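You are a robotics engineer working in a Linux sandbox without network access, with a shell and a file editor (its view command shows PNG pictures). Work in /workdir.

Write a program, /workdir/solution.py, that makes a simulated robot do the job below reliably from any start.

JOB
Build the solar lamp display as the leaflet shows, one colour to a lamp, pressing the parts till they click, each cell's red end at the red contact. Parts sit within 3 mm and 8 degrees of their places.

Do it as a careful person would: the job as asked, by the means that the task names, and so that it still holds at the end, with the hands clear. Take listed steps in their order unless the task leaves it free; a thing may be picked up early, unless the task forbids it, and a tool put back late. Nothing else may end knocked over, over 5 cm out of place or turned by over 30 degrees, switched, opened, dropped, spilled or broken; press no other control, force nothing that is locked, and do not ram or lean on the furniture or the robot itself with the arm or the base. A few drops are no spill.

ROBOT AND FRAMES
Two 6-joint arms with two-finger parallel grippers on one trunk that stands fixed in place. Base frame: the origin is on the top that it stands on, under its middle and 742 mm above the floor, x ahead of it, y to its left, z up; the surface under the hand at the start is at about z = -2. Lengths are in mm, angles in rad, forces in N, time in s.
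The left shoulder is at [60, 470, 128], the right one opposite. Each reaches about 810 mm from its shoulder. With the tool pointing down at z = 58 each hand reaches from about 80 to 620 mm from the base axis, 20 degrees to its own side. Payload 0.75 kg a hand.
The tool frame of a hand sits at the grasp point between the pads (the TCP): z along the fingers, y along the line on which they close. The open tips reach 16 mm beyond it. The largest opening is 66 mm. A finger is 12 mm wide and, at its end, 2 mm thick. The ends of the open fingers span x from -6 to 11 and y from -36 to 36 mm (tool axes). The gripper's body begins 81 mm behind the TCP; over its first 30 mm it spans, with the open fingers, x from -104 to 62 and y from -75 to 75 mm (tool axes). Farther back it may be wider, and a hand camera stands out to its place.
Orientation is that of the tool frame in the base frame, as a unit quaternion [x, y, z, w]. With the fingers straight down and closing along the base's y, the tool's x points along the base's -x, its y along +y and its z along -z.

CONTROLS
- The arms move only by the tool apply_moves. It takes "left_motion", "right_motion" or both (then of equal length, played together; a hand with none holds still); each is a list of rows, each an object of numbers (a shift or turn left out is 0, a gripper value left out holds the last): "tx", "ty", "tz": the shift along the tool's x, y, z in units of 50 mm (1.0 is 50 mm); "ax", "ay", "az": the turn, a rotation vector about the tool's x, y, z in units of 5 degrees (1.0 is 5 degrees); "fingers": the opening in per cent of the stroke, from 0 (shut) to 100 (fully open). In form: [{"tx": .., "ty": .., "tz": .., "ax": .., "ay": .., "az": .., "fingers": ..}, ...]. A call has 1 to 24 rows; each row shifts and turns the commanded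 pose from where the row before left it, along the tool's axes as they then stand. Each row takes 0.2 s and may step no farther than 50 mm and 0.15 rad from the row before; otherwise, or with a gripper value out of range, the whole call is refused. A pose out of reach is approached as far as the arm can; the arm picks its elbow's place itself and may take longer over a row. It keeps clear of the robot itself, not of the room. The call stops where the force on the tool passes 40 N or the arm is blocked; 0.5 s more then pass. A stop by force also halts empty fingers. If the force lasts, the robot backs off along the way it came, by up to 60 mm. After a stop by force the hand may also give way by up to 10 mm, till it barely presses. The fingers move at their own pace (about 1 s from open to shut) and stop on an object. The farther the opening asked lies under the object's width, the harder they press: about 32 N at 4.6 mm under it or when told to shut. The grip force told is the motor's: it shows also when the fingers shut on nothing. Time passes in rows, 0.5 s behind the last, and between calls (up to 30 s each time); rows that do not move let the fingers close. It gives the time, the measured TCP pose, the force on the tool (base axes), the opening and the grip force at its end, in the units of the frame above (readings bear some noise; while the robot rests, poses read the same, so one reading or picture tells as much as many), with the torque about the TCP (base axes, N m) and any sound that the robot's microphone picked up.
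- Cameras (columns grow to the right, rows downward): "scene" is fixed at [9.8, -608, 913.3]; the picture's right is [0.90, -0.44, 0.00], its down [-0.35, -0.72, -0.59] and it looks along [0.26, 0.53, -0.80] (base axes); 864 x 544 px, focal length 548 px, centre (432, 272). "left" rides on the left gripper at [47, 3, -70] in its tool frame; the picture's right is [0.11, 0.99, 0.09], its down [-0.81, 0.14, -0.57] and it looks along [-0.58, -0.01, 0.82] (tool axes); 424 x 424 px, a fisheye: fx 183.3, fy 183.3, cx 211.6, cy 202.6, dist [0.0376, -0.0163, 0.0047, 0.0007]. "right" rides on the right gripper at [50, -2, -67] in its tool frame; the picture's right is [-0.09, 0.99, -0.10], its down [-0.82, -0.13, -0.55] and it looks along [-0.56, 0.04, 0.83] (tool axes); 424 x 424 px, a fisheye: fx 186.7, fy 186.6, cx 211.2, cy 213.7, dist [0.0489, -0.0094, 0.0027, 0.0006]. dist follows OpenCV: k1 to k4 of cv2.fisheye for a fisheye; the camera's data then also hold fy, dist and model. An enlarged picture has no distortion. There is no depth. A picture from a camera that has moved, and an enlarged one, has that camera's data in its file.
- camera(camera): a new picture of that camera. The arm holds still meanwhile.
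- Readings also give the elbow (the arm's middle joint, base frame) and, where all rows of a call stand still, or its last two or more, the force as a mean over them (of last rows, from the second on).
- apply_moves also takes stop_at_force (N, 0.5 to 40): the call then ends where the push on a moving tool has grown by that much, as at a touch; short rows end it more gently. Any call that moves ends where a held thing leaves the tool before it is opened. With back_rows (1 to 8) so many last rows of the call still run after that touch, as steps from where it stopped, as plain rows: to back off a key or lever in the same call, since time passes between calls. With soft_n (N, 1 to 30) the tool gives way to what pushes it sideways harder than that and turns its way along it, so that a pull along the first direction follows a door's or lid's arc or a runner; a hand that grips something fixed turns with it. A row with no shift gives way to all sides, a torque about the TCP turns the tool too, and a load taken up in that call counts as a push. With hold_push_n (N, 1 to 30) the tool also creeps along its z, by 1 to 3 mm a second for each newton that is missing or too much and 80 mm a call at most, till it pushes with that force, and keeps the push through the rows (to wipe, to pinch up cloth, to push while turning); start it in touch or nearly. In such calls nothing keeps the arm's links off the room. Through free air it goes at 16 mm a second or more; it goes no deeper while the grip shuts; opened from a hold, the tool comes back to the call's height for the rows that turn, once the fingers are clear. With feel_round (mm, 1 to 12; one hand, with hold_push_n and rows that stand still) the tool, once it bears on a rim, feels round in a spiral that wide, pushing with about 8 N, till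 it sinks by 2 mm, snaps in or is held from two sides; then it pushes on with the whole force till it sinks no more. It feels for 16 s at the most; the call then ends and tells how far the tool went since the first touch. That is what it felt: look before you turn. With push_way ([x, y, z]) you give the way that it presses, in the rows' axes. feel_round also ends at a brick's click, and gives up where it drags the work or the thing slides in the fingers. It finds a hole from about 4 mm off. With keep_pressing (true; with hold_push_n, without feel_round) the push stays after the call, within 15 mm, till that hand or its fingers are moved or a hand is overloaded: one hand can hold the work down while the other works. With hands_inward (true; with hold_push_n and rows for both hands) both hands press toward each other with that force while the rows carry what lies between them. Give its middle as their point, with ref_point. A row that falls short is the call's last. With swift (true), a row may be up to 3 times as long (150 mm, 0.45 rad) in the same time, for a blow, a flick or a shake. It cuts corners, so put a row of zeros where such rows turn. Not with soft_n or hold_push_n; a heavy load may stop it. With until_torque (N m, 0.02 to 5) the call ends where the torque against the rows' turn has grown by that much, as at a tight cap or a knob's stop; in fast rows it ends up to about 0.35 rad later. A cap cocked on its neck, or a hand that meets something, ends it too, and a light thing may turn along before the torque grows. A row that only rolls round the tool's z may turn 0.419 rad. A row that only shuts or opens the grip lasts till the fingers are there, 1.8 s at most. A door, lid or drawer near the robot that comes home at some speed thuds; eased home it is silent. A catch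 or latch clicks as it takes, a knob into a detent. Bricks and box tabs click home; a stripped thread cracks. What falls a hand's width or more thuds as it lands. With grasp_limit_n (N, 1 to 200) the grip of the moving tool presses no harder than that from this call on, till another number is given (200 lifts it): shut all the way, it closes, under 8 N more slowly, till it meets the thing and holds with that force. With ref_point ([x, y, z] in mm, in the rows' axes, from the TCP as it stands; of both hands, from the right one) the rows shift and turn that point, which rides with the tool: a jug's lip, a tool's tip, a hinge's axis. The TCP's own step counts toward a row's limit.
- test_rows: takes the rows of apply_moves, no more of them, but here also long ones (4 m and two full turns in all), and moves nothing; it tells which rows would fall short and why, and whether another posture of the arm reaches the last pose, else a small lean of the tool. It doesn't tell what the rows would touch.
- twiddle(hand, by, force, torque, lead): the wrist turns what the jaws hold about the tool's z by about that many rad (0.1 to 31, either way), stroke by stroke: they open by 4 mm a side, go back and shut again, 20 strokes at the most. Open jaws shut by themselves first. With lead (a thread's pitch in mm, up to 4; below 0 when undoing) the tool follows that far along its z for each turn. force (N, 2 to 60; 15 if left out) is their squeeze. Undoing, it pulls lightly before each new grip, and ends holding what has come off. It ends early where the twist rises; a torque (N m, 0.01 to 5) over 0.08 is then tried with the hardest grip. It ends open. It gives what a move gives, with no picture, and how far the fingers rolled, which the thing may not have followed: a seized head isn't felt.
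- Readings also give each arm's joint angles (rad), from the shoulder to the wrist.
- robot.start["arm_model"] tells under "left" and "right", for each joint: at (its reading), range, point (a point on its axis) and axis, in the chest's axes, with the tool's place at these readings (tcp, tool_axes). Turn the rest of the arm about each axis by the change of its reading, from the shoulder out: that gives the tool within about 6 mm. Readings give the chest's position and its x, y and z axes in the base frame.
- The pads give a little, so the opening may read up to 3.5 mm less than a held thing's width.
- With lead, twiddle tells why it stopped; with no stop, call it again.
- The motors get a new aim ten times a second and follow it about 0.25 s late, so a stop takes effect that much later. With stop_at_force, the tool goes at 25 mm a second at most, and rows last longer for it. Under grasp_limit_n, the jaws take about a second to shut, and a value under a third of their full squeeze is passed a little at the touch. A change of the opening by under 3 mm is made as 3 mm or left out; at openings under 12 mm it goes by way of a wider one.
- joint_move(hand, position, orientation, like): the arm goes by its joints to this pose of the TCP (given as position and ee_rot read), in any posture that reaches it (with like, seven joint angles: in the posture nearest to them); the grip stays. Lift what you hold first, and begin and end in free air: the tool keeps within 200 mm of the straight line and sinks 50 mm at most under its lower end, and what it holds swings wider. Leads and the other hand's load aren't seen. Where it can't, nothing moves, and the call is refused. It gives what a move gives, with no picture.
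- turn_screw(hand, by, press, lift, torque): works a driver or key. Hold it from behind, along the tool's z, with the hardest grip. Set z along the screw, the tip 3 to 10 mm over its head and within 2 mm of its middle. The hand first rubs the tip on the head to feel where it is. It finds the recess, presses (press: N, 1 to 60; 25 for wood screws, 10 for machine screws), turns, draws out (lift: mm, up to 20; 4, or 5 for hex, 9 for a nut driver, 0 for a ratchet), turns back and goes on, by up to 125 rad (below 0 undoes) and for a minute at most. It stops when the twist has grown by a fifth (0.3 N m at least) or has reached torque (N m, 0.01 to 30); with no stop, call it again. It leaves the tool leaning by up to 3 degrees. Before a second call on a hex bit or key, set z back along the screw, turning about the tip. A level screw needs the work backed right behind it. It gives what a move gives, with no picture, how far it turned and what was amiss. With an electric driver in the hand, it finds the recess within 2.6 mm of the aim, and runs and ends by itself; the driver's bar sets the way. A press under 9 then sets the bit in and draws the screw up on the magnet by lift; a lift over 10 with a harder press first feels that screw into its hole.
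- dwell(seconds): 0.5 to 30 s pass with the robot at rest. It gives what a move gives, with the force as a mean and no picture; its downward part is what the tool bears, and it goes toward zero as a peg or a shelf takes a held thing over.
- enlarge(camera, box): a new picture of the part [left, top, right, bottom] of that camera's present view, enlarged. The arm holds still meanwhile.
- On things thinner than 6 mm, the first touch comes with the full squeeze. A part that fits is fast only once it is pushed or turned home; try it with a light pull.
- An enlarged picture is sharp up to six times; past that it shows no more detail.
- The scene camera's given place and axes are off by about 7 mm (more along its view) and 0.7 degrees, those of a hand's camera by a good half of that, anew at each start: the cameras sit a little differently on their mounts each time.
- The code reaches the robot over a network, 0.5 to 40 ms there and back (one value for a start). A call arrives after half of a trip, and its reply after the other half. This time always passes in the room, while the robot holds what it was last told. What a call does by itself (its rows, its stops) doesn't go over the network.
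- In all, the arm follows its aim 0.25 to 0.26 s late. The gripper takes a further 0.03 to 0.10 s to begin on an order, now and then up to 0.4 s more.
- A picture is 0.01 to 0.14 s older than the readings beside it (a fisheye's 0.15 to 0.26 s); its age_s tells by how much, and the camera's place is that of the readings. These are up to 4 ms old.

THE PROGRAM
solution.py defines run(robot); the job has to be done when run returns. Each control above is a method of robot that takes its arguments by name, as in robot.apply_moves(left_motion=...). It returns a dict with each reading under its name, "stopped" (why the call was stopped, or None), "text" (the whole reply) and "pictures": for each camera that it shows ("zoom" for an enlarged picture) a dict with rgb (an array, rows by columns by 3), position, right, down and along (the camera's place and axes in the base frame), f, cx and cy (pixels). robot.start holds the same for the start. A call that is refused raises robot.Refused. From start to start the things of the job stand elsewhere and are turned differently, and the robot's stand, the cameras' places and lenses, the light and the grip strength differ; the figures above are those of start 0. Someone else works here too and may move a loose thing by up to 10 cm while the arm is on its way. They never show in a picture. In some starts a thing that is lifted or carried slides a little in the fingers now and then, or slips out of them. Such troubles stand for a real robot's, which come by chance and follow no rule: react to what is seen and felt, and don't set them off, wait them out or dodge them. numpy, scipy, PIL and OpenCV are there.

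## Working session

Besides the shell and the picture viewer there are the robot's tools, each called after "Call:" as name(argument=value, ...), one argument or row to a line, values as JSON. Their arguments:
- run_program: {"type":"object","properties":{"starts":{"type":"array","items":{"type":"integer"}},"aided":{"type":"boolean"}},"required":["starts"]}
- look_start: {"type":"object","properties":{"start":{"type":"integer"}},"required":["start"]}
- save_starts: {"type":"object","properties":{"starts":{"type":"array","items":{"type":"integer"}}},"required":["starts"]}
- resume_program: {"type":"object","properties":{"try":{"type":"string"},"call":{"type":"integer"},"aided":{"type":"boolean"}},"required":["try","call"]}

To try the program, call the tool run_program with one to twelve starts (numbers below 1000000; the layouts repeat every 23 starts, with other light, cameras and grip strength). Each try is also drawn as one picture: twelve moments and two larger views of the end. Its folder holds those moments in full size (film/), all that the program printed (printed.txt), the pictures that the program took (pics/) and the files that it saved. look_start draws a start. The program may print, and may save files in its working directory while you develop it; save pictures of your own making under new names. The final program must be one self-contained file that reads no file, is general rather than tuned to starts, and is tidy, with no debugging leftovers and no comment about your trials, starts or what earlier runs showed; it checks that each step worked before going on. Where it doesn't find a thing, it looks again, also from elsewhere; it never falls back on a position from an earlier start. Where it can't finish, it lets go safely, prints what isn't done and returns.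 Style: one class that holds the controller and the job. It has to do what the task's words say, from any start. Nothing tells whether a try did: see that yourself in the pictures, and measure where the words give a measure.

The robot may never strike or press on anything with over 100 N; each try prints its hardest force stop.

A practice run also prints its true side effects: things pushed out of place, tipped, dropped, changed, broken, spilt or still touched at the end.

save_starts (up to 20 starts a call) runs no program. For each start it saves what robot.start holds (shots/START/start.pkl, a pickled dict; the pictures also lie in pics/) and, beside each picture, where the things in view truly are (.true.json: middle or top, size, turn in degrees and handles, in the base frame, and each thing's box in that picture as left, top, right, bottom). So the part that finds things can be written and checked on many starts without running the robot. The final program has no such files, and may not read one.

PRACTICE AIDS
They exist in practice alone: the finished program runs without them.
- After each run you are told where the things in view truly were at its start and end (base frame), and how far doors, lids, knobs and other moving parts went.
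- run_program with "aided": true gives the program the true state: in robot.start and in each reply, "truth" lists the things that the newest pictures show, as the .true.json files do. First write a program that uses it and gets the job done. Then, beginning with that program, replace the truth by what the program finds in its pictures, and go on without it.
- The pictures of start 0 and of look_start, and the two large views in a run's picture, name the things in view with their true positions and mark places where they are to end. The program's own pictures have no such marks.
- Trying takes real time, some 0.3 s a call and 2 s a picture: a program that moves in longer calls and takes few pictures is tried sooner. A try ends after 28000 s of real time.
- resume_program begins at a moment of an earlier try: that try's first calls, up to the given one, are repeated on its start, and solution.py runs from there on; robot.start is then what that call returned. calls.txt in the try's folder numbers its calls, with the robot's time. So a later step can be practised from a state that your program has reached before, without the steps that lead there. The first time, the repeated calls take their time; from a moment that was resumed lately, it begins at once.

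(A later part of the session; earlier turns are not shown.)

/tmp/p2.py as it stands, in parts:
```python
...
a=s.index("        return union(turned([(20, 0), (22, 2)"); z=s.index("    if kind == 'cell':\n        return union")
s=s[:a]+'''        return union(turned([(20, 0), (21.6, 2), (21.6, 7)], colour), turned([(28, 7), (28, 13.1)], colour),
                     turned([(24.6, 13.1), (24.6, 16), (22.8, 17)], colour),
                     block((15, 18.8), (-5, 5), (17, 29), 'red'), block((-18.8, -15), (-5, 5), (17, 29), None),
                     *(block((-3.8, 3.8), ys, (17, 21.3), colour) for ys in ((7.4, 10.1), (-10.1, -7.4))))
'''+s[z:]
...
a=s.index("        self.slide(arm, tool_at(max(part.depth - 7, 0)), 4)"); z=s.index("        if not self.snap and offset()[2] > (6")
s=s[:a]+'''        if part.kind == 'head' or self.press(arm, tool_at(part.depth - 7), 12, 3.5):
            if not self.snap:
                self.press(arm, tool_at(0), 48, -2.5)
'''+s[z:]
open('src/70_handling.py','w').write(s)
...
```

View /workdir/v/a.png

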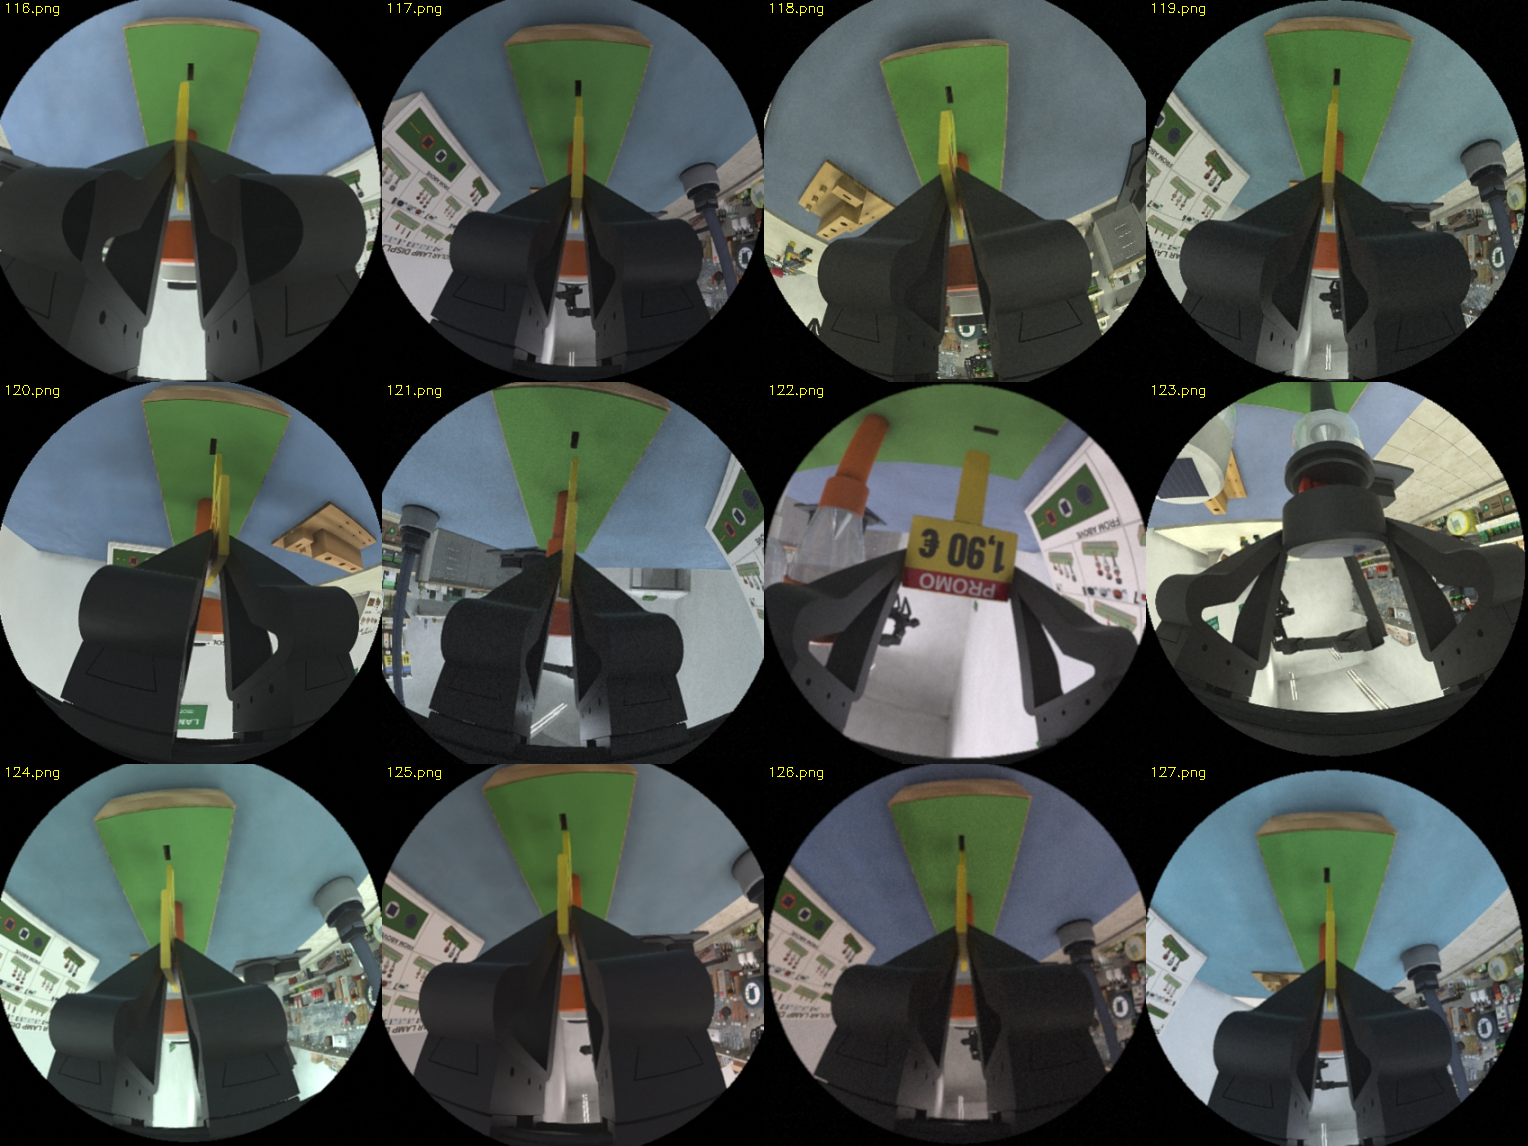

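```bash
cd /workdir && python - <<'E'
import glob,os,cv2,numpy as np
rows=[]
for s in range(116,128):
    P=sorted(glob.glob('runs/057_start%d/pics/*.png'%s),key=lambda p:int(os.path.basename(p).split('_')[0]))
    z=['zoom' in p for p in P]+[True]; n=[int(os.path.basename(p).split('_')[0]) for p in P]+[9999]
    I=[P[i] for i in range(3,len(P)) if z[i] and z[i-1] and not z[i-2] and z[i-3] and n[i-1]-n[i-3]==2 and n[i]-n[i-1]>5 and (z[i+1] or n[i+1]-n[i]>1)]
    print(s,len(I),end='; ')
    ims=[]
    for p in I[-7:-3]:
        im=cv2.resize(cv2.imread(p),(190,190),interpolation=cv2.INTER_AREA); im=(255*(im/255)**0.75).astype(np.uint8)
        cv2.putText(im,str(s),(3,14),0,0.5,(0,255,255),1); ims.append(im)
    rows.append(np.hstack(ims))
cv2.imwrite('v/a.png',np.hstack([np.vstack(rows[:6]),np.vstack(rows[6:])]))
E
```

```text
116 20; 117 19; 118 19; 119 18; 120 19; 121 19; 122 19; 123 19; 124 19; 125 19; 126 19; 127 19; 
```

View /workdir/v/a.png

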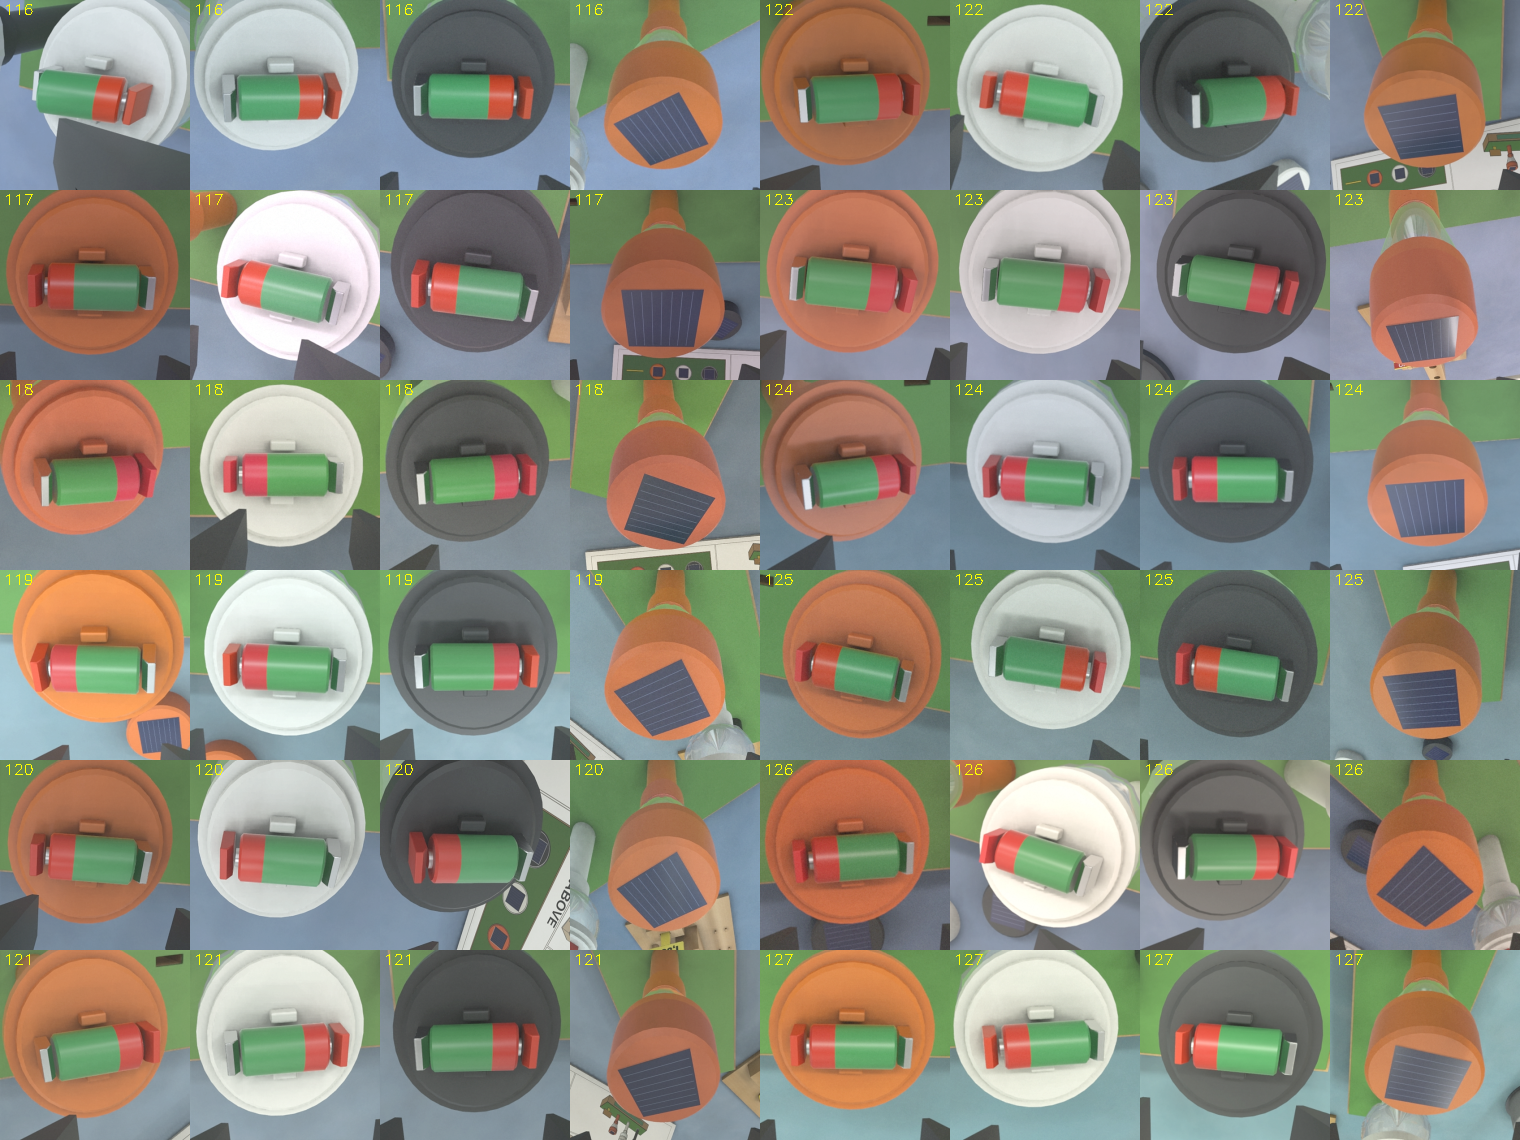

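```bash
cd /workdir && python - <<'E'
import glob,os,cv2,json,numpy as np
def pics(s):
    P=sorted(glob.glob('runs/057_start%d/pics/*.png'%s),key=lambda p:int(os.path.basename(p).split('_')[0]))
    z=['zoom' in p for p in P]+[True]; n=[int(os.path.basename(p).split('_')[0]) for p in P]+[9999]
    return P,[i for i in range(3,len(P)) if z[i] and z[i-1] and not z[i-2] and z[i-3] and n[i-1]-n[i-3]==2 and n[i]-n[i-1]>5 and (z[i+1] or n[i+1]-n[i]>1)]
P,I=pics(116); A=[P[I[-8]]]+[p for p in P[I[-7]:I[-6]+1] if 'zoom' in p]
P,I=pics(122); B=[p for p in P[I[1]+1:I[2]+1] if 'zoom' in p]; B=B[:3]+B[-7:]
ims=[]
for p in A+B:
    im=cv2.resize(cv2.imread(p),(200,200),interpolation=cv2.INTER_AREA); im=(255*(im/255)**0.75).astype(np.uint8)
    cv2.putText(im,p[14:17]+' #'+os.path.basename(p)[:-9],(3,14),0,0.5,(0,255,255),1); ims.append(im)
ims+=[ims[0]*0]*(-len(ims)%7)
cv2.imwrite('v/a.png',np.vstack([np.hstack(ims[i:i+7]) for i in range(0,len(ims),7)]))
E
```

```text
(no output)
```

View /workdir/v/a.png

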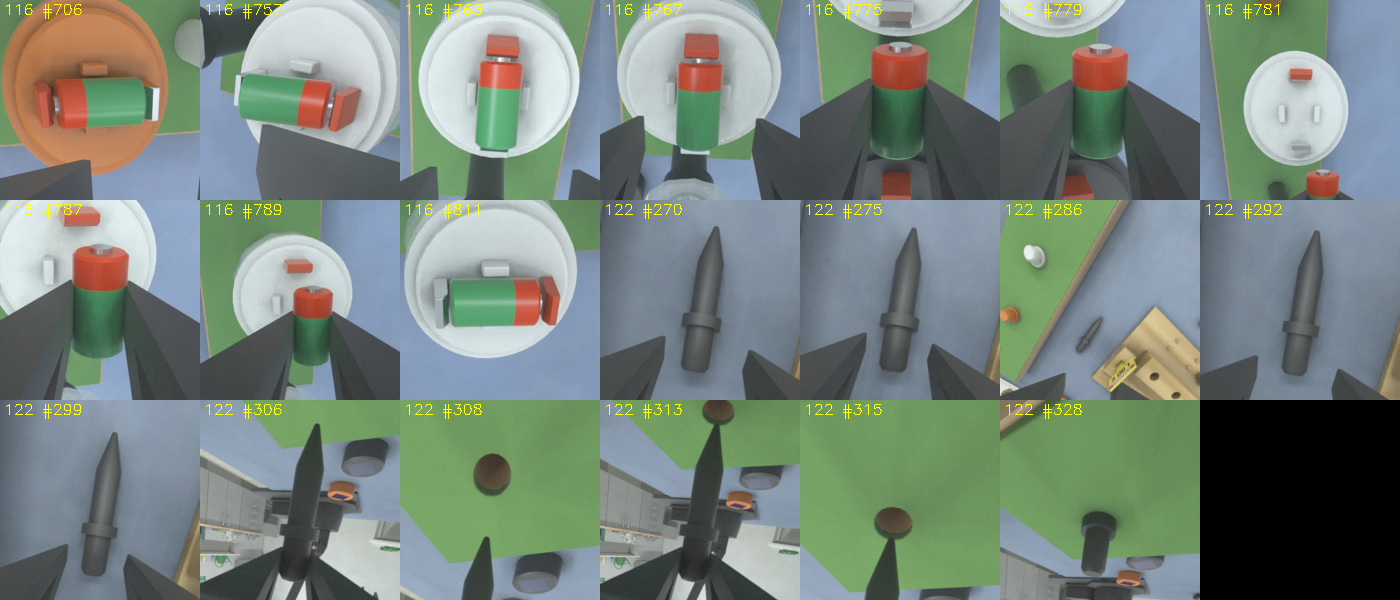

